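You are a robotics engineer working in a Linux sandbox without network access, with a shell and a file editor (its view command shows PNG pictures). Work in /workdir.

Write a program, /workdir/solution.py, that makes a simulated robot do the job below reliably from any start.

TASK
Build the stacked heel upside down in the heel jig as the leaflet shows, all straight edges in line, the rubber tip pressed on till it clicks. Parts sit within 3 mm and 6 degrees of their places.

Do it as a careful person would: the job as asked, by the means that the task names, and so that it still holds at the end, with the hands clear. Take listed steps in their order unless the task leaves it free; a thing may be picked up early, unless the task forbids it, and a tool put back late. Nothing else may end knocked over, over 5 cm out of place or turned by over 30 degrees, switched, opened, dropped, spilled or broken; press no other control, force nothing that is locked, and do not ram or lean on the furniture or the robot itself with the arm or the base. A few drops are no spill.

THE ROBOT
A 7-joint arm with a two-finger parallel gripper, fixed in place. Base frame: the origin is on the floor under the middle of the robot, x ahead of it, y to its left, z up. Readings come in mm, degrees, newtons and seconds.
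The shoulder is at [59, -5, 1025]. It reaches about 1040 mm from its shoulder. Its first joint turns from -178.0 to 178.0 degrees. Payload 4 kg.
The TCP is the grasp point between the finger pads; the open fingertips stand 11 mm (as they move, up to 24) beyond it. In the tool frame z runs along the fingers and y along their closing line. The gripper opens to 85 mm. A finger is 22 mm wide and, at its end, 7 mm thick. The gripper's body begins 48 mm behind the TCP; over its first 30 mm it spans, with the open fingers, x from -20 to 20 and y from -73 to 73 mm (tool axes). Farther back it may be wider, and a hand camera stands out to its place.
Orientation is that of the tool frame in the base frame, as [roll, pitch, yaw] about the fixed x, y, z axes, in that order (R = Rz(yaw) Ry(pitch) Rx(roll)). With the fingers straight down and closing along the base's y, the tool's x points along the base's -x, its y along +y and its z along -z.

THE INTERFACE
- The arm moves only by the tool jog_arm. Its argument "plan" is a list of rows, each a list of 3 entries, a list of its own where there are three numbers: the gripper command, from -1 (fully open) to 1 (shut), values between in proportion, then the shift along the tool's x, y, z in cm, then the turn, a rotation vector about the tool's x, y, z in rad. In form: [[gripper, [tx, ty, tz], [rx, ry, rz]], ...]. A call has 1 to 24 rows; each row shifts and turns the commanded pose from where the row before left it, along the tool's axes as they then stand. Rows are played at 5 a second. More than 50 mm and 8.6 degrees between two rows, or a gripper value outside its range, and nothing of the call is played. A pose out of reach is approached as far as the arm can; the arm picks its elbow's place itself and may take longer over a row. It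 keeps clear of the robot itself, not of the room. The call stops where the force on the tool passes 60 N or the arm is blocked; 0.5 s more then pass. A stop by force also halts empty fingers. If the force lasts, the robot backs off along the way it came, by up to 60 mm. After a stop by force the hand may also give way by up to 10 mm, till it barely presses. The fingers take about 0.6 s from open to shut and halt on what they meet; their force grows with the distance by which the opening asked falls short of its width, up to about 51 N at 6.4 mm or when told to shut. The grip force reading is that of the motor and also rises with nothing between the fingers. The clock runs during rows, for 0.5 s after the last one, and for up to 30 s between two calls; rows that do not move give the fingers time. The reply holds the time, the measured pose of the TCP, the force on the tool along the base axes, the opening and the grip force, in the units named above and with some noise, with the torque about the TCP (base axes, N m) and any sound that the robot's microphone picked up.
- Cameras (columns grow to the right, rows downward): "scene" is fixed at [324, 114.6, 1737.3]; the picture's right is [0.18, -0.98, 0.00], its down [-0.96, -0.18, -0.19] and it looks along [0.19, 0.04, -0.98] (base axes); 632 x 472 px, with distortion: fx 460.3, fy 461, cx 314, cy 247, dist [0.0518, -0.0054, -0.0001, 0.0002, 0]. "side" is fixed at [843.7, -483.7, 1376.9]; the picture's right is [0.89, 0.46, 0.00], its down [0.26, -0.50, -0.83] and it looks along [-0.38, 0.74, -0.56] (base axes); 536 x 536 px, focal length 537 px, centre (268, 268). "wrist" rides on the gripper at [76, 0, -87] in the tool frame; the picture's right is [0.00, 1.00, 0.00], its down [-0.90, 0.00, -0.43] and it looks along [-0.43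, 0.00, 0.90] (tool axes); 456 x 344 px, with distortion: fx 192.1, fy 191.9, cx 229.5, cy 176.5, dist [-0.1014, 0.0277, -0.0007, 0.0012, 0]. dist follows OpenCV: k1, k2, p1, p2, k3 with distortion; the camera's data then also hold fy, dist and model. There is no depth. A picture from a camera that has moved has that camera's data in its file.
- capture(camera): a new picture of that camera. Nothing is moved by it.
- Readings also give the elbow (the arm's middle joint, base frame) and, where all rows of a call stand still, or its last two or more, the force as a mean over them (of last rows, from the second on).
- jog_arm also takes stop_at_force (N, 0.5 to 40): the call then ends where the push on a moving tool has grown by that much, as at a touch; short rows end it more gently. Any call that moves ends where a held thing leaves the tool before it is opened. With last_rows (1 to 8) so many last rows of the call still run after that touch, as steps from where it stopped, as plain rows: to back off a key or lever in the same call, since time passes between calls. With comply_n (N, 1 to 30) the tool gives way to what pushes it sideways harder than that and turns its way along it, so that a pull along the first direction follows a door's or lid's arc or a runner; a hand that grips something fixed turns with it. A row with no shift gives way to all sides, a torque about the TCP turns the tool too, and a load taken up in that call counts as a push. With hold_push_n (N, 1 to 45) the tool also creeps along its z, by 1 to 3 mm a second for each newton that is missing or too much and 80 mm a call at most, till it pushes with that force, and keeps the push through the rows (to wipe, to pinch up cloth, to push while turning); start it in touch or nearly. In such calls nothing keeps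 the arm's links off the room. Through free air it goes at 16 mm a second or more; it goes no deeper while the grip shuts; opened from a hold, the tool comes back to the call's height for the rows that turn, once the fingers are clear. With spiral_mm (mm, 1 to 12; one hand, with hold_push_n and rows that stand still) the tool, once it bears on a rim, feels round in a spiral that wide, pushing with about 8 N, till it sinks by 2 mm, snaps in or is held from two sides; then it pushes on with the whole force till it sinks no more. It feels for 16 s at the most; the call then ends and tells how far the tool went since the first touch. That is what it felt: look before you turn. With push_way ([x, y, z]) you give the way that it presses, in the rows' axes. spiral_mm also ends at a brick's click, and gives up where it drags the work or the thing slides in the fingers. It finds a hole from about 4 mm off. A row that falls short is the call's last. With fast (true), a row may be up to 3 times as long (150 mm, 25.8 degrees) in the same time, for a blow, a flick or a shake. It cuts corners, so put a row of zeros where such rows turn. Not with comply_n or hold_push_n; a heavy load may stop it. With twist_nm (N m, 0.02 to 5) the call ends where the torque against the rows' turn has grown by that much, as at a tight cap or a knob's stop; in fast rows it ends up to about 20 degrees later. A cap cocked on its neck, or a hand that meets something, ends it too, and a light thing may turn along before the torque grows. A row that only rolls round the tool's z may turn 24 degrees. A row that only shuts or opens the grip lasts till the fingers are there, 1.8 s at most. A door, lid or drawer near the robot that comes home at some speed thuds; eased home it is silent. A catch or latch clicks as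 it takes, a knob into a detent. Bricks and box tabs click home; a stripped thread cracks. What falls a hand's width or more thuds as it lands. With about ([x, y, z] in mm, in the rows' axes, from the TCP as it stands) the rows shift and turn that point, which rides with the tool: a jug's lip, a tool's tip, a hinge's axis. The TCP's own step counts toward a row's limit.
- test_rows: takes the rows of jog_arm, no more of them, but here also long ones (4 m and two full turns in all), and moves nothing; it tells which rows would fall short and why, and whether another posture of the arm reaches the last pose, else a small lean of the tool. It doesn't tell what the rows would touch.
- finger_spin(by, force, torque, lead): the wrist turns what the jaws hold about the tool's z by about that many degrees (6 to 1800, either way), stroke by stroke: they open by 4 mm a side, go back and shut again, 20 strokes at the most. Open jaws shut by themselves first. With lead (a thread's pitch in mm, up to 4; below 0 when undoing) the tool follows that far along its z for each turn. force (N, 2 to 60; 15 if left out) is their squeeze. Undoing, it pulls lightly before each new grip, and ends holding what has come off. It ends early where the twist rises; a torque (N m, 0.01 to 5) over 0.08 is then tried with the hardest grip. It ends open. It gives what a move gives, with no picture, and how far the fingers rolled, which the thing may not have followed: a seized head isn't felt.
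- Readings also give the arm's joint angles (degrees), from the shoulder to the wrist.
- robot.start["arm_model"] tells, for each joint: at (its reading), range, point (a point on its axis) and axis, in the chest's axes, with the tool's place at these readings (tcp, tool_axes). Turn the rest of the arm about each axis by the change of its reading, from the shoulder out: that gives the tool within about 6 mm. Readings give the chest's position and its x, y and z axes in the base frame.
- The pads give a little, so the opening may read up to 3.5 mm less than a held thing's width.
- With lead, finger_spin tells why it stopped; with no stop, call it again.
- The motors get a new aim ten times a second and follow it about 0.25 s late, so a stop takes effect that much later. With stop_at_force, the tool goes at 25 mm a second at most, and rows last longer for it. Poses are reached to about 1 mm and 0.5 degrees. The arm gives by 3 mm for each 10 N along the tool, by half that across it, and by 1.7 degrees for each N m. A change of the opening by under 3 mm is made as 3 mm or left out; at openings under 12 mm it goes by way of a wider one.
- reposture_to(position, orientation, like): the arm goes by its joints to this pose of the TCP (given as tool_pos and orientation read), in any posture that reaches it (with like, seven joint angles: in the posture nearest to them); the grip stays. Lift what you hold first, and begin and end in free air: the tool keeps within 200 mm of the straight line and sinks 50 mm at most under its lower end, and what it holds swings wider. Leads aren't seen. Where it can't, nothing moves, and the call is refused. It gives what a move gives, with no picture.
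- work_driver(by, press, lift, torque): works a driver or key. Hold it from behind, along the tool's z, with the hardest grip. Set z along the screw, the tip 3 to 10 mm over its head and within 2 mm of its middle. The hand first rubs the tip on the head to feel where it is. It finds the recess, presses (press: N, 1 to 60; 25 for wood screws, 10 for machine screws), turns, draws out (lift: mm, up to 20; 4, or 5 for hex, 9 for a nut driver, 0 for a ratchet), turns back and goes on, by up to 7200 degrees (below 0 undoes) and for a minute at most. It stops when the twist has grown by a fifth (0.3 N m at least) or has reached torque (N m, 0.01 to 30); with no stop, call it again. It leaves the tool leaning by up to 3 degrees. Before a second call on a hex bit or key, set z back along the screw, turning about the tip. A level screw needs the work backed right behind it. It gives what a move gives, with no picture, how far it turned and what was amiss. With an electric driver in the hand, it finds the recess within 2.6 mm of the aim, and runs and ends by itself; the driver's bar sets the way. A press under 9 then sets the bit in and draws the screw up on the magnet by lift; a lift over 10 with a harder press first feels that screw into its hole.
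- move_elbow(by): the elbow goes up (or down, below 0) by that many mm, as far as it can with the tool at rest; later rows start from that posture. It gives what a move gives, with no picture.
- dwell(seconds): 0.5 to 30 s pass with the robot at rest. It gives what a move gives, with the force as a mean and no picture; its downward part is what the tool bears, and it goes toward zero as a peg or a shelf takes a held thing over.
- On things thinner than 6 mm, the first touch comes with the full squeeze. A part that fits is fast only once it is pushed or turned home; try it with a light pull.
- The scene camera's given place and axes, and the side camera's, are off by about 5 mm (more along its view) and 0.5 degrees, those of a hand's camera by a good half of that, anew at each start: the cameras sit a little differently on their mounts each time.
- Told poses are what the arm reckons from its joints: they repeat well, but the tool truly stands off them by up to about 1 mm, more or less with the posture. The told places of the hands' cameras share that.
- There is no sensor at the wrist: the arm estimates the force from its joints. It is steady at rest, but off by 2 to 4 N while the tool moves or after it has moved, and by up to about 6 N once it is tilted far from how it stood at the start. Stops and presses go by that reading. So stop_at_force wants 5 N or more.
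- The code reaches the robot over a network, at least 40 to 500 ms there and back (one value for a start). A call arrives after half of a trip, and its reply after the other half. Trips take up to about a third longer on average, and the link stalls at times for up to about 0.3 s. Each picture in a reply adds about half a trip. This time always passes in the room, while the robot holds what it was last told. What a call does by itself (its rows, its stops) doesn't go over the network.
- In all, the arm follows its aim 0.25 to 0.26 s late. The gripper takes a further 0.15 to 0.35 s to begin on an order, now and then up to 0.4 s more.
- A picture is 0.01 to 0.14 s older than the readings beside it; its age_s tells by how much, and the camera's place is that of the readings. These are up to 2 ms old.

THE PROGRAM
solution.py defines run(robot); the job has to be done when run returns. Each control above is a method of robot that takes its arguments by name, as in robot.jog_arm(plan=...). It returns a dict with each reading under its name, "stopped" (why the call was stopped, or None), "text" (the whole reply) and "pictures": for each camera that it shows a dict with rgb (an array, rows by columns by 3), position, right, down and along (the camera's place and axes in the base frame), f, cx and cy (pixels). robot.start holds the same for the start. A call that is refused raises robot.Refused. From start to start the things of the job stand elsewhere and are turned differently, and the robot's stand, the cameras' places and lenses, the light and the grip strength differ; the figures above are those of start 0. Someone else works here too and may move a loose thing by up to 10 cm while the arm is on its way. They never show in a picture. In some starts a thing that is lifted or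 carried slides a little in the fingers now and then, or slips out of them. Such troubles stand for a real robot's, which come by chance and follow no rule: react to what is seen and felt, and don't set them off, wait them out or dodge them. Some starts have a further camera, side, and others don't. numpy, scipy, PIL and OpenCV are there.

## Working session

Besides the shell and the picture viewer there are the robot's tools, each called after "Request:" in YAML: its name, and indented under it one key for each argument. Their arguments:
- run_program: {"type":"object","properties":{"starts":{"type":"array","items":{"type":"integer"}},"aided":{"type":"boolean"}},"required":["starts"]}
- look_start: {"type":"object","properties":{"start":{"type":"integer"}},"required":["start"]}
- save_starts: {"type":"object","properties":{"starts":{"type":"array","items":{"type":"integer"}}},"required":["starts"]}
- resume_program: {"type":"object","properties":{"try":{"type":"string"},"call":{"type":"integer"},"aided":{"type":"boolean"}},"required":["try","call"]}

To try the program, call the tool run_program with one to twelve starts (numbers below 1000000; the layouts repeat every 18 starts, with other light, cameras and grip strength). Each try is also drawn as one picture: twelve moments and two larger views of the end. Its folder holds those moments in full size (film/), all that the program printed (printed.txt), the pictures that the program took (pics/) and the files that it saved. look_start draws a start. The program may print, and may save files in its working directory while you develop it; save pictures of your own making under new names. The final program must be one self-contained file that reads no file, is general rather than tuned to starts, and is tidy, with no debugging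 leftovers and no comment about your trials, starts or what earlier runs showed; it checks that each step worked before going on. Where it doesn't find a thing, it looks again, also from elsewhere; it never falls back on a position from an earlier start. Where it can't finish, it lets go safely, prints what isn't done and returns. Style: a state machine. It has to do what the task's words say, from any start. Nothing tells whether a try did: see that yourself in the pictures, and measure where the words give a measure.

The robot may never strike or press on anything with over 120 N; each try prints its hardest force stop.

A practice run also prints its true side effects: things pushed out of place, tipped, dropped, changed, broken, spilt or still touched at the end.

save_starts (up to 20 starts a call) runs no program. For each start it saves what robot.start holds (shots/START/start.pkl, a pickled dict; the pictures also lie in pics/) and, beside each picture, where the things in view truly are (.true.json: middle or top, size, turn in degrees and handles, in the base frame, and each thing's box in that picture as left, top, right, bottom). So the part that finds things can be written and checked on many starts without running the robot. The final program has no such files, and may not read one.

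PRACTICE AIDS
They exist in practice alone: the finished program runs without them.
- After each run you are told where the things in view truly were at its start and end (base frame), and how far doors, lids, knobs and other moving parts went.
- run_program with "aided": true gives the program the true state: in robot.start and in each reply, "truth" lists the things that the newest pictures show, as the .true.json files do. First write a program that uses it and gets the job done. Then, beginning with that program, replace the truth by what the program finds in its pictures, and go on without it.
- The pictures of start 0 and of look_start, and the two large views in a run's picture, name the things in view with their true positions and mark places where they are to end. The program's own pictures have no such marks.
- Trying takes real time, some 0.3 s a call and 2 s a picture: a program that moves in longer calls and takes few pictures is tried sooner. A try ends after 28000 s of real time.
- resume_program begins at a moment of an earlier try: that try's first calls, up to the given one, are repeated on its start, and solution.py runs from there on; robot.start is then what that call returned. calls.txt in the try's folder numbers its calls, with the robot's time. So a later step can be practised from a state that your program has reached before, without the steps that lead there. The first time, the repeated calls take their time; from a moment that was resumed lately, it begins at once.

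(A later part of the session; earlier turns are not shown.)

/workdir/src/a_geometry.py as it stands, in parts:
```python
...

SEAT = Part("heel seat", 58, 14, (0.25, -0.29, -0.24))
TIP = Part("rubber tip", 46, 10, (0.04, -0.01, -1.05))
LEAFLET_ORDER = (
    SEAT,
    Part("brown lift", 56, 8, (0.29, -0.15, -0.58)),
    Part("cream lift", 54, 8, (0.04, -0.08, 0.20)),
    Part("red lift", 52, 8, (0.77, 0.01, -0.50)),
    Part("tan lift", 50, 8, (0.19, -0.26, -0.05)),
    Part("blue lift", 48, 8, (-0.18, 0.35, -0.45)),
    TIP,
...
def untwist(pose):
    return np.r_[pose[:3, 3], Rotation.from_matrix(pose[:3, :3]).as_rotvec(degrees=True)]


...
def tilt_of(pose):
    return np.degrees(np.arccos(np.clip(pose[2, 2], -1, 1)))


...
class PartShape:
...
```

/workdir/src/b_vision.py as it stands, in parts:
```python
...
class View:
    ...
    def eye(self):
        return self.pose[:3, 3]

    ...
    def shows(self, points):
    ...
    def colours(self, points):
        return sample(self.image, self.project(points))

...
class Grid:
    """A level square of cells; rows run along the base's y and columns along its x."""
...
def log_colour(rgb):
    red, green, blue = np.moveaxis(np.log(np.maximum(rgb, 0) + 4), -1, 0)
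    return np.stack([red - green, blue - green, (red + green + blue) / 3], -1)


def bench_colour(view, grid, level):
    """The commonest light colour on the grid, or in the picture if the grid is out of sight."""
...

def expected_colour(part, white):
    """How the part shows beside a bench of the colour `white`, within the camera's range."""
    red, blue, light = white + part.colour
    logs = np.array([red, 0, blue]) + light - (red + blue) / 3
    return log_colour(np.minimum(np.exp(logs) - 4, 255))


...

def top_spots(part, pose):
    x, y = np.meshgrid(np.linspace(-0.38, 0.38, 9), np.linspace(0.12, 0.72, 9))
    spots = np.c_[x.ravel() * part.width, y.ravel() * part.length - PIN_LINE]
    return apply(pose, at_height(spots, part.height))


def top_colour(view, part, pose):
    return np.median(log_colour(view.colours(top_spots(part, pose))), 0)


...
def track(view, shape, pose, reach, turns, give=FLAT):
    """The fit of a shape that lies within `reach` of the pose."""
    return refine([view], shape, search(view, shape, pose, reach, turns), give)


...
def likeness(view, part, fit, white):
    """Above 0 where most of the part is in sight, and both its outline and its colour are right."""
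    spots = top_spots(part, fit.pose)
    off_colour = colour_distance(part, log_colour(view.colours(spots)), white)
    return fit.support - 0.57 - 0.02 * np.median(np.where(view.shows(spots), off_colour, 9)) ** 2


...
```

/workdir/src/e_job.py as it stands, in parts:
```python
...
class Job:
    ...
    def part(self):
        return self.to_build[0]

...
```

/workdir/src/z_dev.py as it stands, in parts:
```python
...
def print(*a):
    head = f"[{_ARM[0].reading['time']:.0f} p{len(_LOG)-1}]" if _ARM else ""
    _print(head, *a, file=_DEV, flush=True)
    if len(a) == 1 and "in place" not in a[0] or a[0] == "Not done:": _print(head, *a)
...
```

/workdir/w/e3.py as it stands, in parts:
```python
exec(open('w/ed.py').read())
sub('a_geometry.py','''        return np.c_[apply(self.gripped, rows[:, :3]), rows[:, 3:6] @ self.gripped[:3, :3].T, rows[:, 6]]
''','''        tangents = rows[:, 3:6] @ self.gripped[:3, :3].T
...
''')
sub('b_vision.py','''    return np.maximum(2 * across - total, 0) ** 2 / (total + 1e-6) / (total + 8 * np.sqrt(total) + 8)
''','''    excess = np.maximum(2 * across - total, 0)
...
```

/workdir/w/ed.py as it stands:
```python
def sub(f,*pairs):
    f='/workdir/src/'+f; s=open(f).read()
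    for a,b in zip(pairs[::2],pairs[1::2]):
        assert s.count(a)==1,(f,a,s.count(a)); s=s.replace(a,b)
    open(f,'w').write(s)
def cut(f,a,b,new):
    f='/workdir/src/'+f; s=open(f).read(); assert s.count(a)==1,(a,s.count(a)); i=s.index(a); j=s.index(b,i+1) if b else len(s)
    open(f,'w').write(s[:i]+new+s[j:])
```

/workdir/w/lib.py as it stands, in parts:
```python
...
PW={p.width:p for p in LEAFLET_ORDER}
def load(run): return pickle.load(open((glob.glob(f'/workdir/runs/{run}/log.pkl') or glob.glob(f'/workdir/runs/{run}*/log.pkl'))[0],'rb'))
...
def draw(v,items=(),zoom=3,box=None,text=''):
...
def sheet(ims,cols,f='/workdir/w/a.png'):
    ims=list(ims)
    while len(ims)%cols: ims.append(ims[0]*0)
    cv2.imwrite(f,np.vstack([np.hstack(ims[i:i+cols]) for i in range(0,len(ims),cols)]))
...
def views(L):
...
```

Request:
run_program:
  starts: [100,101,102,103,104,105,106,107,108,109,110,111]

```text
start 100: the program ran to its end; ended at 1299 s after 647 calls; force stops 0; side effects: none; picture: runs/028_start100/film.png
truly, at the start (base frame, mm): heel seat middle [346.0, 353.0, 769.0], turned 142.0 degrees; heel lift middle [544.0, 501.0, 744.0], turned -102.0 degrees; heel lift middle [592.0, 428.0, 744.0], turned -37.0 degrees; heel lift middle [675.0, 374.0, 744.0], turned 27.0 degrees; heel lift middle [245.0, 477.0, 744.0], turned 47.0 degrees; heel lift middle [559.0, 201.0, 744.0], turned -133.0 degrees; rubber heel tip middle [778.0, 178.0, 745.0], turned 172.0 degrees
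truly, at the end (base frame, mm): heel seat middle [550.0, 366.0, 781.0], turned -45.0 degrees; heel lift middle [549.0, 366.0, 770.0], turned -45.0 degrees; heel lift middle [592.0, 428.0, 744.0], turned -37.0 degrees; heel lift middle [675.0, 374.0, 744.0], turned 27.0 degrees; heel lift middle [245.0, 477.0, 744.0], turned 47.0 degrees; heel lift middle [559.0, 201.0, 744.0], turned -133.0 degrees; rubber heel tip middle [778.0, 178.0, 745.0], turned 172.0 degrees
[173 p20] LOCATE: the cream lift is not where it was seen.
[222 p26] LOCATE: the cream lift is not where it was seen.
[264 p31] LOCATE: the cream lift is not where it was seen.
[306 p36] LOCATE: the cream lift is not where it was seen.
[346 p41] LOCATE: the cream lift is not where it was seen.
[386 p46] LOCATE: the cream lift is not where it was seen.
[428 p51] LOCATE: the cream lift is not where it was seen.
[472 p56] LOCATE: the cream lift is not where it was seen.
[520 p62] LOCATE: the cream lift is not where it was seen.
[563 p67] LOCATE: the cream lift is not where it was seen.
[689 p90] LOCATE: the cream lift is not where it was seen.
[732 p96] LOCATE: the cream lift is not where it was seen.
[771 p101] LOCATE: the cream lift is not where it was seen.
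[814 p107] LOCATE: the cream lift is not where it was seen.
[855 p112] LOCATE: the cream lift is not where it was seen.
[900 p118] LOCATE: the cream lift is not where it was seen.
[943 p124] LOCATE: the cream lift is not where it was seen.
[987 p130] LOCATE: the cream lift is not where it was seen.
[1034 p136] LOCATE: the cream lift is not where it was seen.
[1077 p142] LOCATE: the cream lift is not where it was seen.
[1121 p148] LOCATE: the cream lift is not where it was seen.
[1161 p153] LOCATE: the cream lift is not where it was seen.
[1205 p159] LOCATE: the cream lift is not where it was seen.
[1245 p164] LOCATE: the cream lift is not where it was seen.
[1285 p169] LOCATE: the cream lift is not where it was seen.
[1299 p169] Not done: cream lift, red lift, tan lift, blue lift, rubber tip

start 101: the program ran to its end; ended at 559 s after 362 calls; force stops 0; side effects: none; picture: runs/028_start101/film.png
truly, at the start (base frame, mm): heel seat middle [453.0, 496.0, 769.0], turned -35.0 degrees; heel lift middle [560.0, 55.0, 744.0], turned -98.0 degrees; heel lift middle [357.0, 240.0, 744.0], turned 7.0 degrees; heel lift middle [871.0, 10.0, 744.0], turned -59.0 degrees; heel lift middle [678.0, 233.0, 744.0], turned 105.0 degrees; heel lift middle [484.0, 336.0, 744.0], turned -159.0 degrees; rubber heel tip middle [674.0, -100.0, 745.0], turned -145.0 degrees
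truly, at the end (base frame, mm): heel seat middle [550.0, 224.0, 781.0], turned -45.0 degrees; heel lift middle [550.0, 224.0, 770.0], turned -45.0 degrees; heel lift middle [549.0, 223.0, 778.0], turned -45.0 degrees; heel lift middle [548.0, 222.0, 786.0], turned -45.0 degrees; heel lift middle [548.0, 221.0, 794.0], turned -45.0 degrees; heel lift middle [547.0, 221.0, 802.0], turned -45.0 degrees; rubber heel tip middle [546.0, 220.0, 812.0], turned -45.0 degrees
[450 p53] PLACE: the part slipped out of the fingers.
[551 p66] The rubber tip has clicked home.
[559 p66] The heel is built.

start 102: the program ran to its end; ended at 559 s after 402 calls; force stops 0; side effects: none; picture: runs/028_start102/film.png
truly, at the start (base frame, mm): heel seat middle [594.0, 144.0, 769.0], turned 170.0 degrees; heel lift middle [505.0, 102.0, 744.0], turned -60.0 degrees; heel lift middle [466.0, 405.0, 744.0], turned 62.0 degrees; heel lift middle [449.0, 200.0, 744.0], turned -131.0 degrees; heel lift middle [288.0, 333.0, 744.0], turned 96.0 degrees; heel lift middle [785.0, 243.0, 744.0], turned -10.0 degrees; rubber heel tip middle [699.0, 6.0, 745.0], turned 156.0 degrees
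truly, at the end (base frame, mm): heel seat middle [514.0, 260.0, 781.0], turned -45.0 degrees; heel lift middle [514.0, 259.0, 770.0], turned -45.0 degrees; heel lift middle [513.0, 258.0, 778.0], turned -45.0 degrees; heel lift middle [512.0, 258.0, 786.0], turned -45.0 degrees; heel lift middle [512.0, 257.0, 794.0], turned -45.0 degrees; heel lift middle [511.0, 257.0, 802.0], turned -45.0 degrees; rubber heel tip middle [510.0, 255.0, 812.0], turned -45.0 degrees
[433 p58] PLACE: the part slipped out of the fingers.
[552 p74] The rubber tip has clicked home.
[559 p74] The heel is built.

start 103: the program ran to its end; ended at 554 s after 325 calls; force stops 0; side effects: none; picture: runs/028_start103/film.png
truly, at the start (base frame, mm): heel seat middle [768.0, 280.0, 769.0], turned -139.0 degrees; heel lift middle [634.0, 62.0, 744.0], turned -156.0 degrees; heel lift middle [431.0, 310.0, 744.0], turned -88.0 degrees; heel lift middle [911.0, 154.0, 744.0], turned 103.0 degrees; heel lift middle [571.0, 445.0, 744.0], turned -4.0 degrees; heel lift middle [583.0, 154.0, 744.0], turned -64.0 degrees; rubber heel tip middle [512.0, 234.0, 745.0], turned 140.0 degrees; letter t type middle [346.0, 446.0, 752.0], turned -35.0 degrees; letter s type middle [389.0, 488.0, 752.0], turned -40.0 degrees; letter a type middle [304.0, 488.0, 752.0], turned 135.0 degrees; letter u type middle [346.0, 530.0, 752.0], turned -130.0 degrees; letter r type middle [431.0, 530.0, 752.0], turned 131.0 degrees; letter e type middle [389.0, 573.0, 752.0], turned 45.0 degrees
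truly, at the end (base frame, mm): heel seat middle [656.0, 259.0, 781.0], turned -45.0 degrees; heel lift middle [655.0, 259.0, 770.0], turned -44.0 degrees; heel lift middle [654.0, 258.0, 778.0], turned -44.0 degrees; heel lift middle [654.0, 257.0, 786.0], turned -45.0 degrees; heel lift middle [653.0, 257.0, 794.0], turned -45.0 degrees; heel lift middle [653.0, 256.0, 802.0], turned -43.0 degrees; rubber heel tip middle [652.0, 255.0, 812.0], turned -45.0 degrees
[545 p57] The rubber tip has clicked home.
[554 p57] The heel is built.

start 104: the program ran to its end; ended at 464 s after 292 calls; force stops 0; side effects: none; picture: runs/028_start104/film.png
truly, at the start (base frame, mm): heel seat middle [400.0, 365.0, 769.0], turned 103.0 degrees; heel lift middle [610.0, 101.0, 744.0], turned -79.0 degrees; heel lift middle [578.0, 323.0, 744.0], turned 179.0 degrees; heel lift middle [418.0, 191.0, 744.0], turned -44.0 degrees; heel lift middle [323.0, 289.0, 744.0], turned 45.0 degrees; heel lift middle [647.0, 224.0, 744.0], turned 81.0 degrees; rubber heel tip middle [510.0, 24.0, 745.0], turned 129.0 degrees
truly, at the end (base frame, mm): heel seat middle [514.0, 260.0, 781.0], turned -45.0 degrees; heel lift middle [514.0, 259.0, 770.0], turned -45.0 degrees; heel lift middle [512.0, 259.0, 778.0], turned -45.0 degrees; heel lift middle [511.0, 258.0, 786.0], turned -46.0 degrees; heel lift middle [511.0, 257.0, 794.0], turned -45.0 degrees; heel lift middle [511.0, 256.0, 802.0], turned -45.0 degrees; rubber heel tip middle [510.0, 256.0, 812.0], turned -46.0 degrees
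[456 p53] The rubber tip has clicked home.
[464 p53] The heel is built.

start 105: the program ran to its end; ended at 413 s after 283 calls; force stops 0; side effects: none; picture: runs/028_start105/film.png
truly, at the start (base frame, mm): heel seat middle [465.0, 214.0, 769.0], turned 139.0 degrees; heel lift middle [714.0, 182.0, 744.0], turned 0.0 degrees; heel lift middle [350.0, 264.0, 744.0], turned 135.0 degrees; heel lift middle [704.0, -60.0, 744.0], turned -122.0 degrees; heel lift middle [436.0, 371.0, 744.0], turned -28.0 degrees; heel lift middle [521.0, 161.0, 744.0], turned -56.0 degrees; rubber heel tip middle [570.0, 39.0, 745.0], turned 160.0 degrees; letter a type middle [233.0, 488.0, 752.0], turned 135.0 degrees; letter t type middle [276.0, 446.0, 752.0], turned -35.0 degrees; letter u type middle [276.0, 530.0, 752.0], turned -130.0 degrees; letter s type middle [318.0, 488.0, 752.0], turned -40.0 degrees; letter e type middle [318.0, 573.0, 752.0], turned 45.0 degrees; letter r type middle [361.0, 530.0, 752.0], turned 131.0 degrees; type chase middle [150.0, 659.0, 760.0], turned -45.0 degrees; thumb nut middle [375.0, 601.0, 747.0], turned -135.0 degrees; locking bar middle [239.0, 748.0, 744.0], turned -45.0 degrees
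truly, at the end (base frame, mm): heel seat middle [585.0, 260.0, 781.0], turned -45.0 degrees; heel lift middle [585.0, 259.0, 770.0], turned -45.0 degrees; heel lift middle [584.0, 258.0, 778.0], turned -45.0 degrees; heel lift middle [583.0, 258.0, 786.0], turned -45.0 degrees; heel lift middle [582.0, 257.0, 794.0], turned -45.0 degrees; heel lift middle [582.0, 256.0, 802.0], turned -45.0 degrees; rubber heel tip middle [581.0, 256.0, 812.0], turned -45.0 degrees
[405 p51] The rubber tip has clicked home.
[413 p51] The heel is built.

start 106: the program ran to its end; ended at 450 s after 321 calls; force stops 0; side effects: none; picture: runs/028_start106/film.png
truly, at the start (base frame, mm): heel seat middle [405.0, 592.0, 769.0], turned -88.0 degrees; heel lift middle [670.0, 106.0, 744.0], turned -135.0 degrees; heel lift middle [473.0, 402.0, 744.0], turned 132.0 degrees; heel lift middle [601.0, 202.0, 744.0], turned -129.0 degrees; heel lift middle [353.0, 243.0, 744.0], turned 48.0 degrees; heel lift middle [561.0, 72.0, 744.0], turned -137.0 degrees; rubber heel tip middle [636.0, 19.0, 745.0], turned -7.0 degrees
truly, at the end (base frame, mm): heel seat middle [479.0, 295.0, 781.0], turned -45.0 degrees; heel lift middle [478.0, 295.0, 770.0], turned -45.0 degrees; heel lift middle [478.0, 293.0, 778.0], turned -46.0 degrees; heel lift middle [477.0, 293.0, 786.0], turned -45.0 degrees; heel lift middle [476.0, 292.0, 794.0], turned -45.0 degrees; heel lift middle [476.0, 291.0, 802.0], turned -46.0 degrees; rubber heel tip middle [475.0, 291.0, 812.0], turned -45.0 degrees
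[220 p30] PICK: the red lift is no longer between the fingers.
[442 p60] The rubber tip has clicked home.
[450 p60] The heel is built.

start 107: the program ran to its end; ended at 455 s after 338 calls; force stops 0; side effects: none; picture: runs/028_start107/film.png
truly, at the start (base frame, mm): heel seat middle [431.0, 329.0, 769.0], turned -39.0 degrees; heel lift middle [750.0, 31.0, 744.0], turned -106.0 degrees; heel lift middle [310.0, 434.0, 744.0], turned 7.0 degrees; heel lift middle [759.0, 257.0, 744.0], turned -72.0 degrees; heel lift middle [494.0, 261.0, 744.0], turned -180.0 degrees; heel lift middle [647.0, 315.0, 744.0], turned -172.0 degrees; rubber heel tip middle [594.0, 156.0, 745.0], turned -169.0 degrees; letter t type middle [240.0, 552.0, 752.0], turned -35.0 degrees
truly, at the end (base frame, mm): heel seat middle [550.0, 366.0, 781.0], turned -45.0 degrees; heel lift middle [549.0, 365.0, 770.0], turned -45.0 degrees; heel lift middle [548.0, 365.0, 778.0], turned -45.0 degrees; heel lift middle [547.0, 364.0, 786.0], turned -45.0 degrees; heel lift middle [547.0, 363.0, 794.0], turned -45.0 degrees; heel lift middle [546.0, 363.0, 802.0], turned -45.0 degrees; rubber heel tip middle [545.0, 362.0, 812.0], turned -45.0 degrees
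[194 p27] PICK: the fingers did not come down beside the red lift.
[447 p61] The rubber tip has clicked home.
[454 p61] The heel is built.

start 108: the program ran to its end; ended at 609 s after 355 calls; force stops 0; side effects: none; picture: runs/028_start108/film.png
truly, at the start (base frame, mm): heel seat middle [362.0, 278.0, 769.0], turned -5.0 degrees; heel lift middle [770.0, 224.0, 744.0], turned 130.0 degrees; heel lift middle [448.0, 183.0, 744.0], turned 66.0 degrees; heel lift middle [539.0, 138.0, 744.0], turned 128.0 degrees; heel lift middle [581.0, 49.0, 744.0], turned 113.0 degrees; heel lift middle [665.0, 123.0, 744.0], turned -148.0 degrees; rubber heel tip middle [741.0, 82.0, 745.0], turned 45.0 degrees; letter t type middle [311.0, 410.0, 752.0], turned -35.0 degrees; letter s type middle [353.0, 453.0, 752.0], turned -40.0 degrees; letter r type middle [396.0, 495.0, 752.0], turned 131.0 degrees; letter a type middle [269.0, 453.0, 752.0], turned 135.0 degrees; letter u type middle [311.0, 495.0, 752.0], turned -130.0 degrees; letter e type middle [353.0, 537.0, 752.0], turned 45.0 degrees; thumb nut middle [410.0, 566.0, 747.0], turned -135.0 degrees; leaflet middle [777.0, 432.0, 873.0], turned -43.0 degrees
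truly, at the end (base frame, mm): heel seat middle [621.0, 224.0, 781.0], turned -45.0 degrees; heel lift middle [620.0, 224.0, 770.0], turned -45.0 degrees; heel lift middle [620.0, 223.0, 778.0], turned -45.0 degrees; heel lift middle [619.0, 222.0, 786.0], turned -45.0 degrees; heel lift middle [618.0, 222.0, 794.0], turned -45.0 degrees; heel lift middle [617.0, 220.0, 802.0], turned -44.0 degrees; rubber heel tip middle [616.0, 220.0, 812.0], turned -45.0 degrees
[283 p30] PICK: the red lift is no longer between the fingers.
[600 p64] The rubber tip has clicked home.
[609 p64] The heel is built.

start 109: the program ran to its end; ended at 560 s after 358 calls; force stops 0; side effects: none; picture: runs/028_start109/film.png
truly, at the start (base frame, mm): heel seat middle [797.0, 255.0, 769.0], turned 125.0 degrees; heel lift middle [725.0, 174.0, 744.0], turned 85.0 degrees; heel lift middle [509.0, 303.0, 744.0], turned 141.0 degrees; heel lift middle [629.0, 418.0, 744.0], turned 88.0 degrees; heel lift middle [455.0, 371.0, 744.0], turned -84.0 degrees; heel lift middle [505.0, 193.0, 744.0], turned 82.0 degrees; rubber heel tip middle [642.0, 103.0, 745.0], turned -173.0 degrees; letter t type middle [311.0, 481.0, 752.0], turned -35.0 degrees; letter s type middle [353.0, 523.0, 752.0], turned -40.0 degrees; letter r type middle [396.0, 566.0, 752.0], turned 131.0 degrees; letter a type middle [269.0, 523.0, 752.0], turned 135.0 degrees; letter u type middle [311.0, 566.0, 752.0], turned -130.0 degrees; leaflet middle [788.0, 480.0, 873.0], turned -45.0 degrees
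truly, at the end (base frame, mm): heel seat middle [620.0, 295.0, 781.0], turned -45.0 degrees; heel lift middle [620.0, 294.0, 770.0], turned -45.0 degrees; heel lift middle [619.0, 293.0, 778.0], turned -45.0 degrees; heel lift middle [618.0, 293.0, 786.0], turned -45.0 degrees; heel lift middle [618.0, 292.0, 794.0], turned -45.0 degrees; heel lift middle [617.0, 292.0, 802.0], turned -45.0 degrees; rubber heel tip middle [616.0, 291.0, 812.0], turned -45.0 degrees
[221 p24] PICK: the cream lift is no longer between the fingers.
[552 p63] The rubber tip has clicked home.
[560 p63] The heel is built.

start 110: the program ran to its end; ended at 449 s after 307 calls; force stops 0; side effects: none; picture: runs/028_start110/film.png
truly, at the start (base frame, mm): heel seat middle [387.0, 451.0, 769.0], turned -159.0 degrees; heel lift middle [462.0, 238.0, 744.0], turned -140.0 degrees; heel lift middle [469.0, 530.0, 744.0], turned -12.0 degrees; heel lift middle [644.0, 189.0, 744.0], turned 174.0 degrees; heel lift middle [386.0, 318.0, 744.0], turned 161.0 degrees; heel lift middle [560.0, 126.0, 744.0], turned 127.0 degrees; rubber heel tip middle [711.0, 66.0, 745.0], turned -115.0 degrees; letter t type middle [240.0, 552.0, 752.0], turned -35.0 degrees; letter a type middle [198.0, 594.0, 752.0], turned 135.0 degrees; letter s type middle [283.0, 594.0, 752.0], turned -40.0 degrees
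truly, at the end (base frame, mm): heel seat middle [550.0, 366.0, 781.0], turned -45.0 degrees; heel lift middle [549.0, 365.0, 770.0], turned -45.0 degrees; heel lift middle [548.0, 365.0, 778.0], turned -45.0 degrees; heel lift middle [548.0, 364.0, 786.0], turned -45.0 degrees; heel lift middle [547.0, 363.0, 794.0], turned -46.0 degrees; heel lift middle [546.0, 362.0, 802.0], turned -44.0 degrees; rubber heel tip middle [545.0, 362.0, 812.0], turned -45.0 degrees
[212 p27] PICK: the fingers did not come down beside the red lift.
[441 p57] The rubber tip has clicked home.
[449 p57] The heel is built.

start 111: the program ran to its end; ended at 383 s after 287 calls; force stops 0; side effects: none; picture: runs/028_start111/film.png
truly, at the start (base frame, mm): heel seat middle [391.0, 396.0, 769.0], turned -102.0 degrees; heel lift middle [576.0, 329.0, 744.0], turned 132.0 degrees; heel lift middle [215.0, 354.0, 744.0], turned 48.0 degrees; heel lift middle [428.0, 129.0, 744.0], turned -94.0 degrees; heel lift middle [376.0, 262.0, 744.0], turned -59.0 degrees; heel lift middle [542.0, 138.0, 744.0], turned -30.0 degrees; rubber heel tip middle [701.0, 57.0, 745.0], turned -48.0 degrees
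truly, at the end (base frame, mm): heel seat middle [514.0, 260.0, 781.0], turned -45.0 degrees; heel lift middle [514.0, 259.0, 770.0], turned -45.0 degrees; heel lift middle [513.0, 259.0, 778.0], turned -46.0 degrees; heel lift middle [512.0, 257.0, 786.0], turned -42.0 degrees; heel lift middle [512.0, 257.0, 794.0], turned -45.0 degrees; heel lift middle [511.0, 256.0, 802.0], turned -45.0 degrees; rubber heel tip middle [510.0, 255.0, 812.0], turned -45.0 degrees
[376 p53] The rubber tip has clicked home.
[383 p53] The heel is built.
```

```bash
cd /workdir && sed -n 25,60p runs/028_start100/dev.txt | cut -c1-170; cat > w/t22.py <<'EOF'
exec(open('w/lib.py').read())
L=load('028_start100'); V=views(L); ims=[]; p=LEAFLET_ORDER[2]
for i,e in enumerate(L[:45]):
    if e['tag']=='locate' and e['built']==2:
        q=e['loose'][54]; v=V(i); white=bench_colour(v,Grid(q[:3,3],150,4),e['level'])
        fit=track(v,PartShape(p),q,12,range(-8,9,4)); print(i,round(fit.support,2),round(likeness(v,p,fit,white),2),top_colour(v,p,fit.pose)-white,white,v.shows(top_spots(p,fit.pose)).mean(),untwist(q))
        ims.append(draw(v,[(PartShape(p),fit.pose)],2,text=str(i)))
sheet([cv2.resize(i,None,fx=.8,fy=.8) for i in ims[:4]],2)
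EOF
python w/t22.py
```

```text
[146 p17] held [-0.04 -0.04  0.01 -0.53 -0.    0.11] 0.9
[146 p17] top [ 0.6  -0.15  1.81] 0.82 [ 0.21 -0.26 -0.16] 0.9 heel seat
[146 p17] pins [-0.12  1.3  -0.04] 0.73 [-0.27  0.78  0.02]
[150 p18] held [-0.03 -0.03  0.   -0.19 -0.    0.08] 0.84
[150 p18] line [-0.15 -0.24 -0.47  0.24  0.22 -0.  ]
[156 p18] entry [0. 0.] [ 0.43  0.5  53.11  0.32  0.23  0.05] [1.2, -0.7, 1.8]
[160 p18] down [ 0.32  0.99 14.51  0.32 -0.07 -0.05] home 14 [-3.3, -2.3, 6.6]
[168 p19] top [0.02 0.83 0.04] 0.97 [ 0.25 -0.11 -0.51] 1.0 brown lift
[168 p19] pins [-0.13  1.44  0.05] 0.89 [-0.15  0.88  0.04]
[168 p19] The brown lift is in place.
[173 p20] LOCATE: the cream lift is not where it was seen.
[199 p22] search [1011.99  397.27  739.64] 0.0 None
[213 p25] search [589.71 425.5  739.64] 0.93 [589.73 425.63 739.64   0.     0.   -37.42]
[222 p26] LOCATE: the cream lift is not where it was seen.
[255 p30] search [589.31 425.23 739.64] 0.93 [589.95 425.45 739.64   0.     0.   -37.59]
[264 p31] LOCATE: the cream lift is not where it was seen.
[298 p35] search [589.26 425.19 739.64] 0.93 [590.02 425.32 739.64   0.     0.   -37.47]
[306 p36] LOCATE: the cream lift is not where it was seen.
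[339 p40] search [589.27 425.21 739.64] 0.93 [590.02 425.39 739.64   0.     0.   -37.56]
[346 p41] LOCATE: the cream lift is not where it was seen.
[379 p45] search [589.25 425.18 739.64] 0.94 [589.86 425.54 739.64   0.     0.   -37.37]
[386 p46] LOCATE: the cream lift is not where it was seen.
[420 p50] search [589.26 425.19 739.64] 0.93 [589.91 425.51 739.64   0.     0.   -37.66]
[428 p51] LOCATE: the cream lift is not where it was seen.
[462 p55] search [589.29 425.25 739.64] 0.94 [589.95 425.43 739.64   0.     0.   -37.62]
[472 p56] LOCATE: the cream lift is not where it was seen.
[498 p58] search [1012.42  397.18  739.64] 0.0 None
[512 p61] search [589.95 425.43 739.64] 0.84 [590.08 425.54 739.64   0.     0.   -37.57]
[520 p62] LOCATE: the cream lift is not where it was seen.
[554 p66] search [589.32 425.23 739.64] 0.95 [589.89 425.52 739.64   0.     0.   -37.43]
[563 p67] LOCATE: the cream lift is not where it was seen.
[596 p71] search [589.38 425.33 739.64] 0.0 None
[611 p74] search [544.69 361.28 739.64] 0.4 [579.14 411.42 759.87  -4.41 -43.68 -30.66]
[627 p77] search [466.85 283.55 739.64] 0.0 None
[641 p80] search [325.53 425.08 739.64] 0.0 None
[654 p83] search [481.21 580.53 739.64] 0.53 [577.59 444.39 771.46  30.07  94.76 -61.16]
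20 0.93 -0.18 [ 0.12 -0.16 -0.44] [ 0.06 -0.09  5.37] 1.0 [589.71 425.5  739.64   0.     0.   -37.52]
26 0.9 -0.21 [ 0.11 -0.16 -0.45] [ 0.06 -0.09  5.35] 1.0 [589.73 425.63 739.64   0.     0.   -37.42]
31 0.92 -0.2 [ 0.11 -0.16 -0.41] [ 0.06 -0.08  5.38] 1.0 [589.95 425.45 739.64   0.     0.   -37.59]
36 0.92 -0.19 [ 0.12 -0.16 -0.45] [ 0.06 -0.09  5.35] 1.0 [590.02 425.32 739.64   0.     0.   -37.47]
41 0.91 -0.18 [ 0.11 -0.16 -0.39] [ 0.06 -0.09  5.37] 1.0 [590.02 425.39 739.64   0.     0.   -37.56]
```

View /workdir/w/a.png

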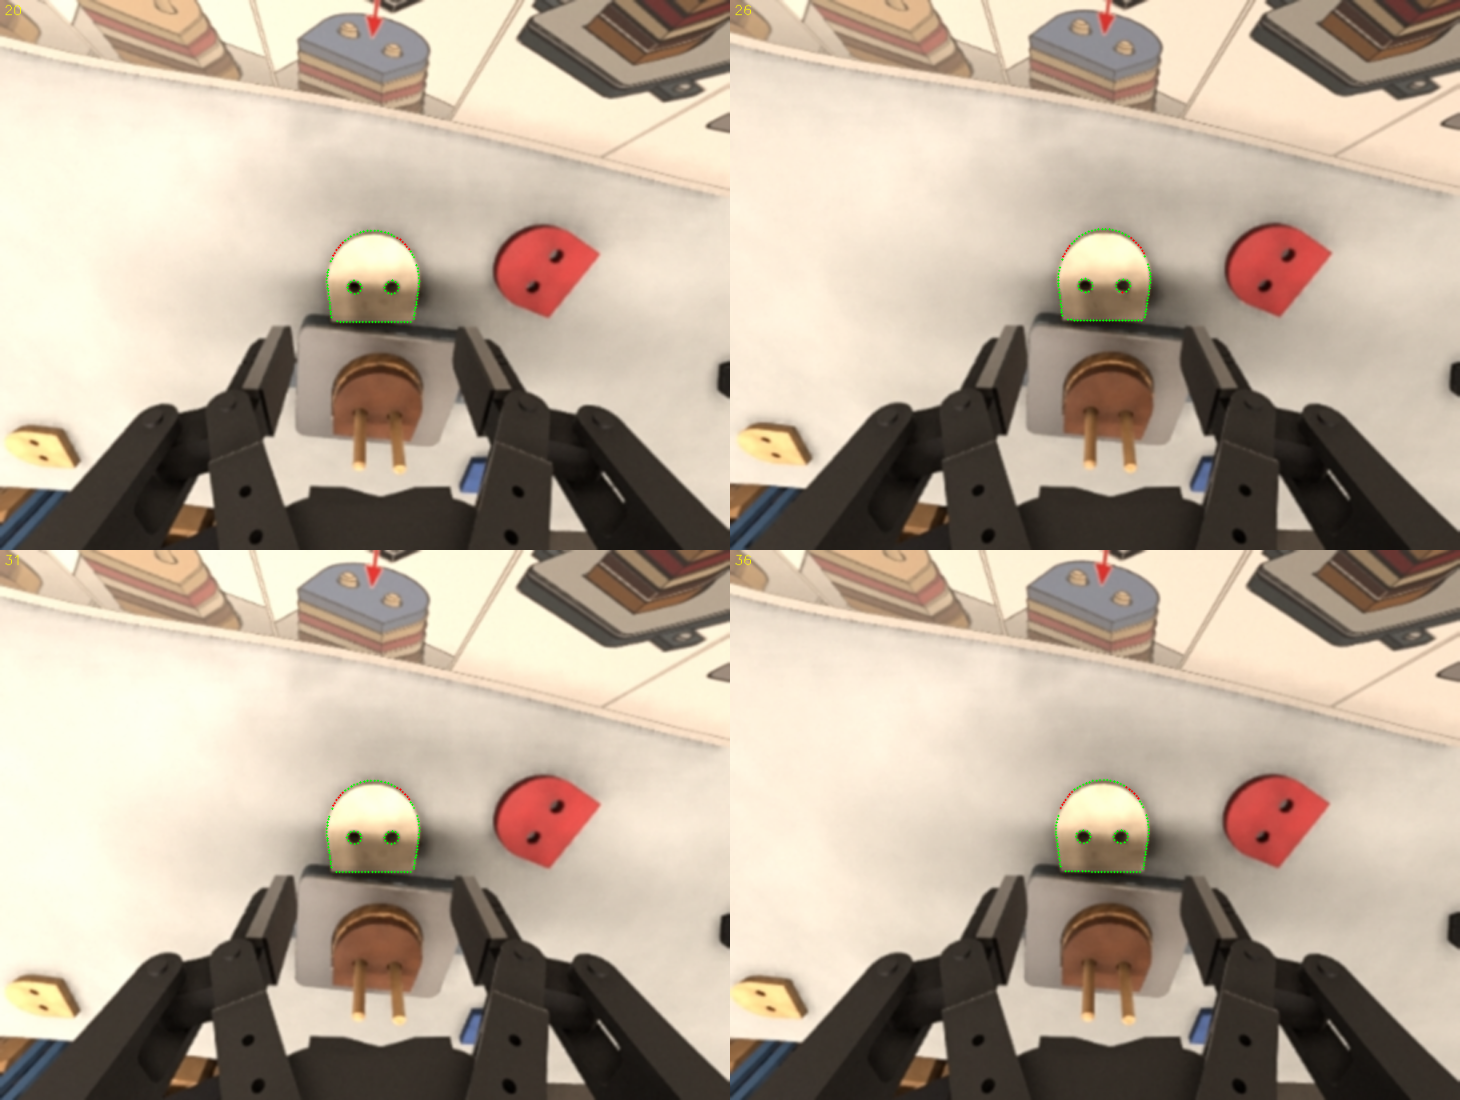

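```bash
cd /workdir && cat > w/col_set.py <<'EOF'
exec(open('w/lib.py').read())
out=[]
for f in sorted(glob.glob('runs/02[78]_start*')+glob.glob('runs/021_start*')+glob.glob('runs/018_start*'))[int(sys.argv[1])::2]:
    L=load(f.split('/')[1]); V=views(L); n=0
    for i,e in enumerate(L[:70]):
        if e['tag'] not in('locate','survey') or i+1>=len(L) or not L[i+1]['loose']: continue
        if e['tag']=='survey' and i: continue
        v=V(i); lv=L[i+1]['level']
        for w,q in (L[i+1]['loose'] if i==0 else {**e['loose'],**L[i+1]['loose']}).items():
            p=PW[w]
            if tilt_of(q)>1 or v.shows(top_spots(p,q)).mean()<.9 or (i and np.linalg.norm(v.eye[:2]-q[:2,3])>160): continue
            fit=track(v,PartShape(p),q,4,(-4,0,4))
            if fit.support<.75: continue
            white=bench_colour(v,Grid(q[:3,3],150,4) if i else Grid(L[1]['jig'][:3,3],480,2.5),lv)
            out.append((f,i,w,white,log_colour(v.colours(top_spots(p,fit.pose))),fit.support))
pickle.dump(out,open(f'w/col{sys.argv[1]}.pkl','wb'))
EOF
(python w/col_set.py 0 & python w/col_set.py 1; wait); cat > w/t23.py <<'EOF'
exec(open('w/lib.py').read())
D=pickle.load(open('w/col0.pkl','rb'))+pickle.load(open('w/col1.pkl','rb')); print(len(D))
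ims=[]
for p in LEAFLET_ORDER:
    im=np.full((360,520,3),255,np.uint8)
    for y in np.arange(-.6,1.0,.1): cv2.line(im,(0,int(220-y*220)),(520,int(220-y*220)),(225,225,225) if abs(y)>.01 else (0,0,0))
    for k,c in ((0,(0,0,255)),(1,(255,0,0))): cv2.line(im,(0,int(220-p.colour[k]*220)),(520,int(220-p.colour[k]*220)),c)
    for f,i,w,white,C,s in D:
        if w!=p.width: continue
        c=np.median(C,0); x=int((c[2]-2.6)*170)
        for k,col in ((0,(0,0,255)),(1,(255,0,0))): cv2.circle(im,(x,int(220-(c-white)[k]*220)),2,col,-1 if i else 1)
    cv2.putText(im,p.name,(5,18),0,.6,(0,0,0)); ims.append(im)
    for sel in (0,1):
        A=np.array([np.median(C,0)-white for f,i,w,white,C,s in D if w==p.width and (i>0)==sel]); print(p.name,sel,len(A),np.median(A,0),np.percentile(A,3,axis=0),np.percentile(A,97,axis=0))
sheet(ims,3)
EOF
python w/t23.py
```

```text
611
heel seat 0 31 [ 0.23 -0.24 -0.15] [ 0.19 -0.33 -0.28] [ 0.28 -0.2  -0.08]
heel seat 1 48 [ 0.31 -0.38 -0.67] [ 0.24 -0.43 -0.85] [ 0.33 -0.25 -0.33]
brown lift 0 33 [ 0.24 -0.11 -0.5 ] [ 0.21 -0.16 -0.66] [ 0.3  -0.08 -0.4 ]
brown lift 1 46 [ 0.3  -0.16 -0.99] [ 0.21 -0.28 -1.22] [ 0.39 -0.08 -0.61]
cream lift 0 33 [ 0.03 -0.08  0.25] [-0.03 -0.1   0.12] [0.08 0.04 0.29]
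cream lift 1 59 [ 0.09 -0.13 -0.1 ] [ 0.02 -0.16 -0.45] [ 0.12 -0.08  0.21]
red lift 0 34 [ 0.65  0.01 -0.44] [ 0.53  0.   -0.62] [ 0.87  0.02 -0.3 ]
red lift 1 75 [ 0.9   0.01 -0.79] [ 0.6  -0.02 -1.21] [ 0.99  0.02 -0.53]
tan lift 0 32 [ 0.19 -0.22 -0.02] [ 0.13 -0.29 -0.07] [ 0.21 -0.2   0.04]
tan lift 1 53 [ 0.22 -0.31 -0.26] [ 0.18 -0.35 -0.62] [ 0.26 -0.22 -0.01]
blue lift 0 34 [-0.13  0.3  -0.37] [-0.2   0.26 -0.53] [-0.1   0.38 -0.3 ]
blue lift 1 55 [-0.19  0.38 -0.59] [-0.27  0.28 -1.13] [-0.1   0.44 -0.38]
rubber tip 0 34 [ 0.04 -0.01 -1.03] [ 0.04 -0.02 -1.07] [ 0.05  0.   -1.  ]
rubber tip 1 44 [ 0.05 -0.02 -1.25] [ 0.04 -0.03 -1.67] [ 0.06 -0.01 -1.02]
```

View /workdir/w/a.png

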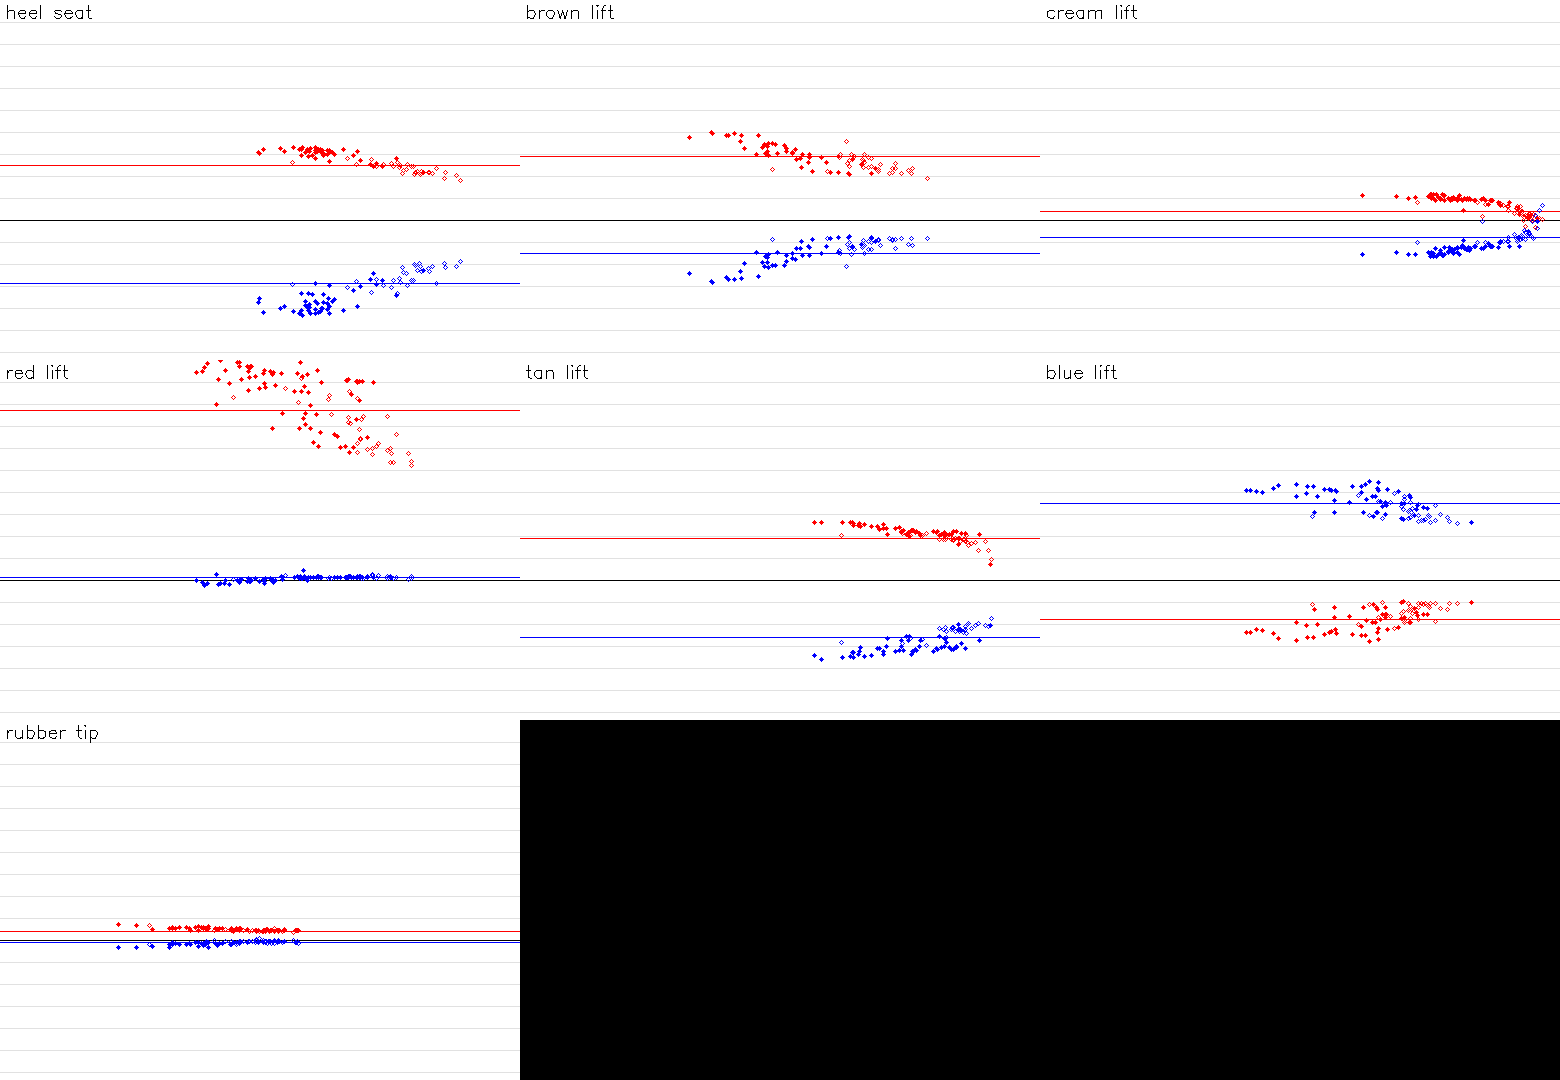

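```bash
cd /workdir && cat > w/t24.py <<'EOF'
exec(open('w/lib.py').read())
D=pickle.load(open('w/col0.pkl','rb'))+pickle.load(open('w/col1.pkl','rb'))
L=load('028_start100'); V=views(L); p=LEAFLET_ORDER[2]
for i in (20,26,31):
    q=L[i]['loose'][54]; v=V(i); D.append(('s100',i,54,bench_colour(v,Grid(q[:3,3],150,4),740),log_colour(v.colours(top_spots(p,q))),.9))
for p in LEAFLET_ORDER:
    for sel in (0,1):
        own,oth=[],[]
        for f,i,w,white,C,s in D:
            if w==p.width and (i>0)==sel:
                d={q:np.median(colour_distance(q,C,white,1.0+SH*sel)) for q in LEAFLET_ORDER}; own.append(d.pop(p)); oth.append(min(d.values()))
        own,oth=np.array(own),np.array(oth)
        print(p.name,sel,'own',np.percentile(own,[50,90,100]),'other',np.percentile(oth,[0,10,50]),'margin',round((oth-own).min(),2))
EOF
sed -i '1a SH=float(sys.argv[1])' w/t24.py; python w/t24.py 0; cat > w/e4.py <<'EOF'
exec(open('w/ed.py').read())
cut('b_vision.py','def expected_colour(','def top_spots(','''def off_hue(colour, hue):
    """By how much the colour is off that hue, but for what the camera's range has cut off."""
    red, blue, light = np.moveaxis(colour, -1, 0)
    green = light - (red + blue) / 3
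    wanted = np.insert(np.broadcast_to(hue, colour[..., :2].shape), 1, 0, -1)
    shown = np.stack([green + red, green, green + blue], -1)
    wanted = wanted + (shown - wanted).max(-1, keepdims=True)
    return (colour - log_colour(np.minimum(np.exp(wanted) - 4, 255)))[..., :2]


def colour_distance(part, colour, white, shading=1.0):
    """Gloss pales a colour and shadow deepens it, but its hue stays."""
    strength = np.hypot(*part.colour[:2])
    way = np.array(part.colour[:2]) / strength
    light = colour[..., 2] - white[2] - part.colour[2]
    depth = 1 - 0.5 * np.clip(light, -0.6, 0.3)
    off = off_hue(colour, white[:2] + np.multiply.outer(depth, part.colour[:2]))
    return np.linalg.norm([off @ way / (0.03 + 0.13 * strength), off @ [-way[1], way[0]] / 0.035,
                           light / np.where(light > 0, 0.12, 0.28 * shading)], axis=0)


''')
sub('a_geometry.py','(0.04, -0.08, 0.20)','(0.07, -0.11, 0.22)','(0.29, -0.15, -0.58)','(0.26, -0.13, -0.56)','(0.77, 0.01, -0.50)','(0.73, 0.01, -0.48)','(-0.18, 0.35, -0.45)','(-0.16, 0.33, -0.42)','(0.25, -0.29, -0.24)','(0.25, -0.28, -0.20)','(0.19, -0.26, -0.05)','(0.19, -0.25, -0.03)')
EOF
cp -r src w/src_bak4; python w/e4.py; echo; python w/t24.py 0; echo;  python w/t24.py 1
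```

```text
heel seat 0 own [1.26 1.87 2.09] other [1.19 1.26 1.42] margin -0.59
heel seat 1 own [2.11 2.6  2.88] other [1.62 2.3  3.22] margin -0.76
brown lift 0 own [1.28 1.95 2.18] other [3.38 3.59 3.84] margin 1.37
brown lift 1 own [1.75 3.23 3.79] other [3.88 4.04 4.47] margin 1.03
cream lift 0 own [0.89 1.43 1.85] other [3.46 3.66 3.91] margin 1.98
cream lift 1 own [2.05 5.2  5.26] other [1.77 1.87 2.26] margin -2.85
red lift 0 own [1.2  2.19 2.45] other [7.57 8.06 9.44] margin 5.2
red lift 1 own [1.6  2.9  3.69] other [ 8.47  9.24 13.35] margin 6.87
tan lift 0 own [0.83 1.18 1.42] other [1.58 1.87 2.21] margin 1.16
tan lift 1 own [1.07 2.29 2.58] other [0.86 0.99 1.55] margin -0.98
blue lift 0 own [1.22 1.88 1.95] other [5.81 7.46 8.08] margin 3.99
blue lift 1 own [1.43 2.64 2.84] other [6.13 8.22 9.42] margin 3.78
rubber tip 0 own [0.47 0.64 1.01] other [3.69 3.76 3.85] margin 2.74
rubber tip 1 own [0.93 1.86 2.39] other [3.77 3.87 4.17] margin 2.56

heel seat 0 own [0.99 1.58 2.5 ] other [0.87 1.09 1.27] margin -0.59
heel seat 1 own [2.07 2.49 2.8 ] other [1.49 2.03 2.77] margin -0.51
brown lift 0 own [0.91 1.56 1.85] other [3.8  3.94 4.19] margin 2.28
brown lift 1 own [1.87 3.26 3.79] other [4.27 4.59 4.76] margin 0.86
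cream lift 0 own [0.78 1.47 3.38] other [1.38 2.06 3.29] margin 0.58
cream lift 1 own [1.31 2.47 2.57] other [2.04 2.21 2.4 ] margin 0.28
red lift 0 own [1.02 1.72 1.94] other [7.79 8.32 9.78] margin 5.99
red lift 1 own [1.67 2.65 3.35] other [ 8.6   9.49 13.79] margin 7.02
tan lift 0 own [0.74 1.14 2.71] other [1.36 1.54 1.78] margin -1.18
tan lift 1 own [1.15 2.04 2.23] other [1.   1.14 1.56] margin -0.5
blue lift 0 own [0.89 1.41 1.46] other [7.86 8.8  9.51] margin 6.49
blue lift 1 own [1.55 2.71 2.95] other [ 7.88  9.88 11.46] margin 6.02
rubber tip 0 own [0.49 0.7  1.11] other [4.79 4.86 5.  ] margin 3.76
rubber tip 1 own [0.94 1.83 2.36] other [4.88 5.06 5.47] margin 3.69

heel seat 0 own [0.99 1.58 2.5 ] other [0.87 1.09 1.27] margin -0.59
heel seat 1 own [1.41 1.79 2.04] other [1.38 1.5  2.02] margin -0.53
brown lift 0 own [0.91 1.56 1.85] other [3.8  3.94 4.19] margin 2.28
brown lift 1 own [1.36 2.62 3.1 ] other [3.52 3.71 4.18] margin 0.48
cream lift 0 own [0.78 1.47 3.38] other [1.38 2.06 3.29] margin 0.58
cream lift 1 own [0.8  1.4  1.58] other [2.04 2.18 2.34] margin 1.01
red lift 0 own [1.02 1.72 1.94] other [7.79 8.32 9.78] margin 5.99
red lift 1 own [1.26 1.7  1.99] other [ 8.6   9.49 13.67] margin 7.08
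tan lift 0 own [0.74 1.14 2.71] other [1.36 1.54 1.78] margin -1.18
tan lift 1 own [0.92 1.22 1.58] other [0.92 1.05 1.5 ] margin -0.07
blue lift 0 own [0.89 1.41 1.46] other [7.86 8.8  9.51] margin 6.49
blue lift 1 own [1.26 1.87 2.36] other [ 7.88  9.85 11.4 ] margin 6.03
rubber tip 0 own [0.49 0.7  1.11] other [4.79 4.86 5.  ] margin 3.76
rubber tip 1 own [0.68 1.16 1.79] other [3.67 3.85 3.96] margin 2.42
```

```bash
cd /workdir && cat > w/t25.py <<'EOF'
exec(open('w/lib.py').read())
D=pickle.load(open('w/col0.pkl','rb'))+pickle.load(open('w/col1.pkl','rb'))
def rgb(c):
    g=c[2]-(c[0]+c[1])/3; return np.exp([g+c[0],g,g+c[1]])-4
for f,i,w,white,C,s in D:
    p=PW[w]; d=np.median(colour_distance(p,C,white,1.0+(i>0)))
    if d>(2.2 if i else 1.7): print(f,i,p.name,round(d,2),np.median(C,0)-white,rgb(np.median(C,0)).round(),rgb(white).round(),round(s,2))
EOF
python w/t25.py
```

```text
runs/021_start1 30 brown lift 2.51 [ 0.39 -0.26 -1.2 ] [78. 50. 33.] [188. 181. 162.] 0.96
runs/021_start13 31 brown lift 3.1 [ 0.39 -0.29 -1.22] [60. 37. 24.] [146. 141. 125.] 0.96
runs/021_start16 0 red lift 1.76 [ 0.54  0.02 -0.32] [196. 108. 104.] [191. 182. 172.] 0.97
runs/021_start16 48 blue lift 2.36 [-0.28  0.45 -0.58] [ 64.  85. 130.] [167. 166. 159.] 0.93
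runs/027_start64 0 brown lift 1.74 [ 0.21 -0.08 -0.39] [123. 101.  87.] [154. 158. 147.] 0.95
runs/027_start66 0 red lift 1.94 [ 0.53  0.01 -0.29] [197. 113. 104.] [185. 183. 168.] 0.97
runs/027_start68 0 red lift 1.88 [ 0.54  0.02 -0.3 ] [216. 123. 119.] [205. 204. 194.] 0.97
runs/027_start70 0 cream lift 3.38 [ 0.02 -0.01 -0.18] [191. 182. 162.] [227. 219. 197.] 0.81
runs/027_start70 0 tan lift 2.71 [ 0.09 -0.18 -0.01] [253. 223. 167.] [227. 219. 197.] 0.79
runs/028_start102 16 brown lift 2.35 [ 0.38 -0.24 -1.28] [49. 31. 22.] [134. 130. 120.] 0.97
runs/028_start108 0 red lift 1.8 [ 0.52  0.01 -0.32] [219. 126. 116.] [215. 211. 192.] 0.97
runs/028_start110 0 heel seat 2.01 [ 0.2  -0.21 -0.13] [244. 199. 149.] [227. 227. 210.] 0.92
runs/018_start5 28 brown lift 2.63 [ 0.38 -0.26 -1.21] [59. 41. 29.] [147. 152. 146.] 0.95
runs/021_start15 21 brown lift 2.6 [ 0.39 -0.27 -1.13] [71. 44. 30.] [160. 150. 137.] 0.96
runs/021_start17 0 brown lift 1.85 [ 0.35 -0.21 -0.77] [127.  85.  62.] [205. 197. 181.] 0.91
runs/027_start69 14 brown lift 2.83 [ 0.4  -0.28 -1.14] [59. 37. 24.] [134. 129. 116.] 0.96
runs/028_start105 14 brown lift 2.73 [ 0.39 -0.27 -1.15] [67. 42. 29.] [154. 146. 139.] 0.96
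runs/028_start109 17 brown lift 2.76 [ 0.38 -0.27 -1.22] [66. 41. 27.] [163. 153. 139.] 0.95
runs/028_start111 0 heel seat 2.5 [ 0.18 -0.19 -0.07] [246. 205. 155.] [219. 220. 203.] 0.75
```

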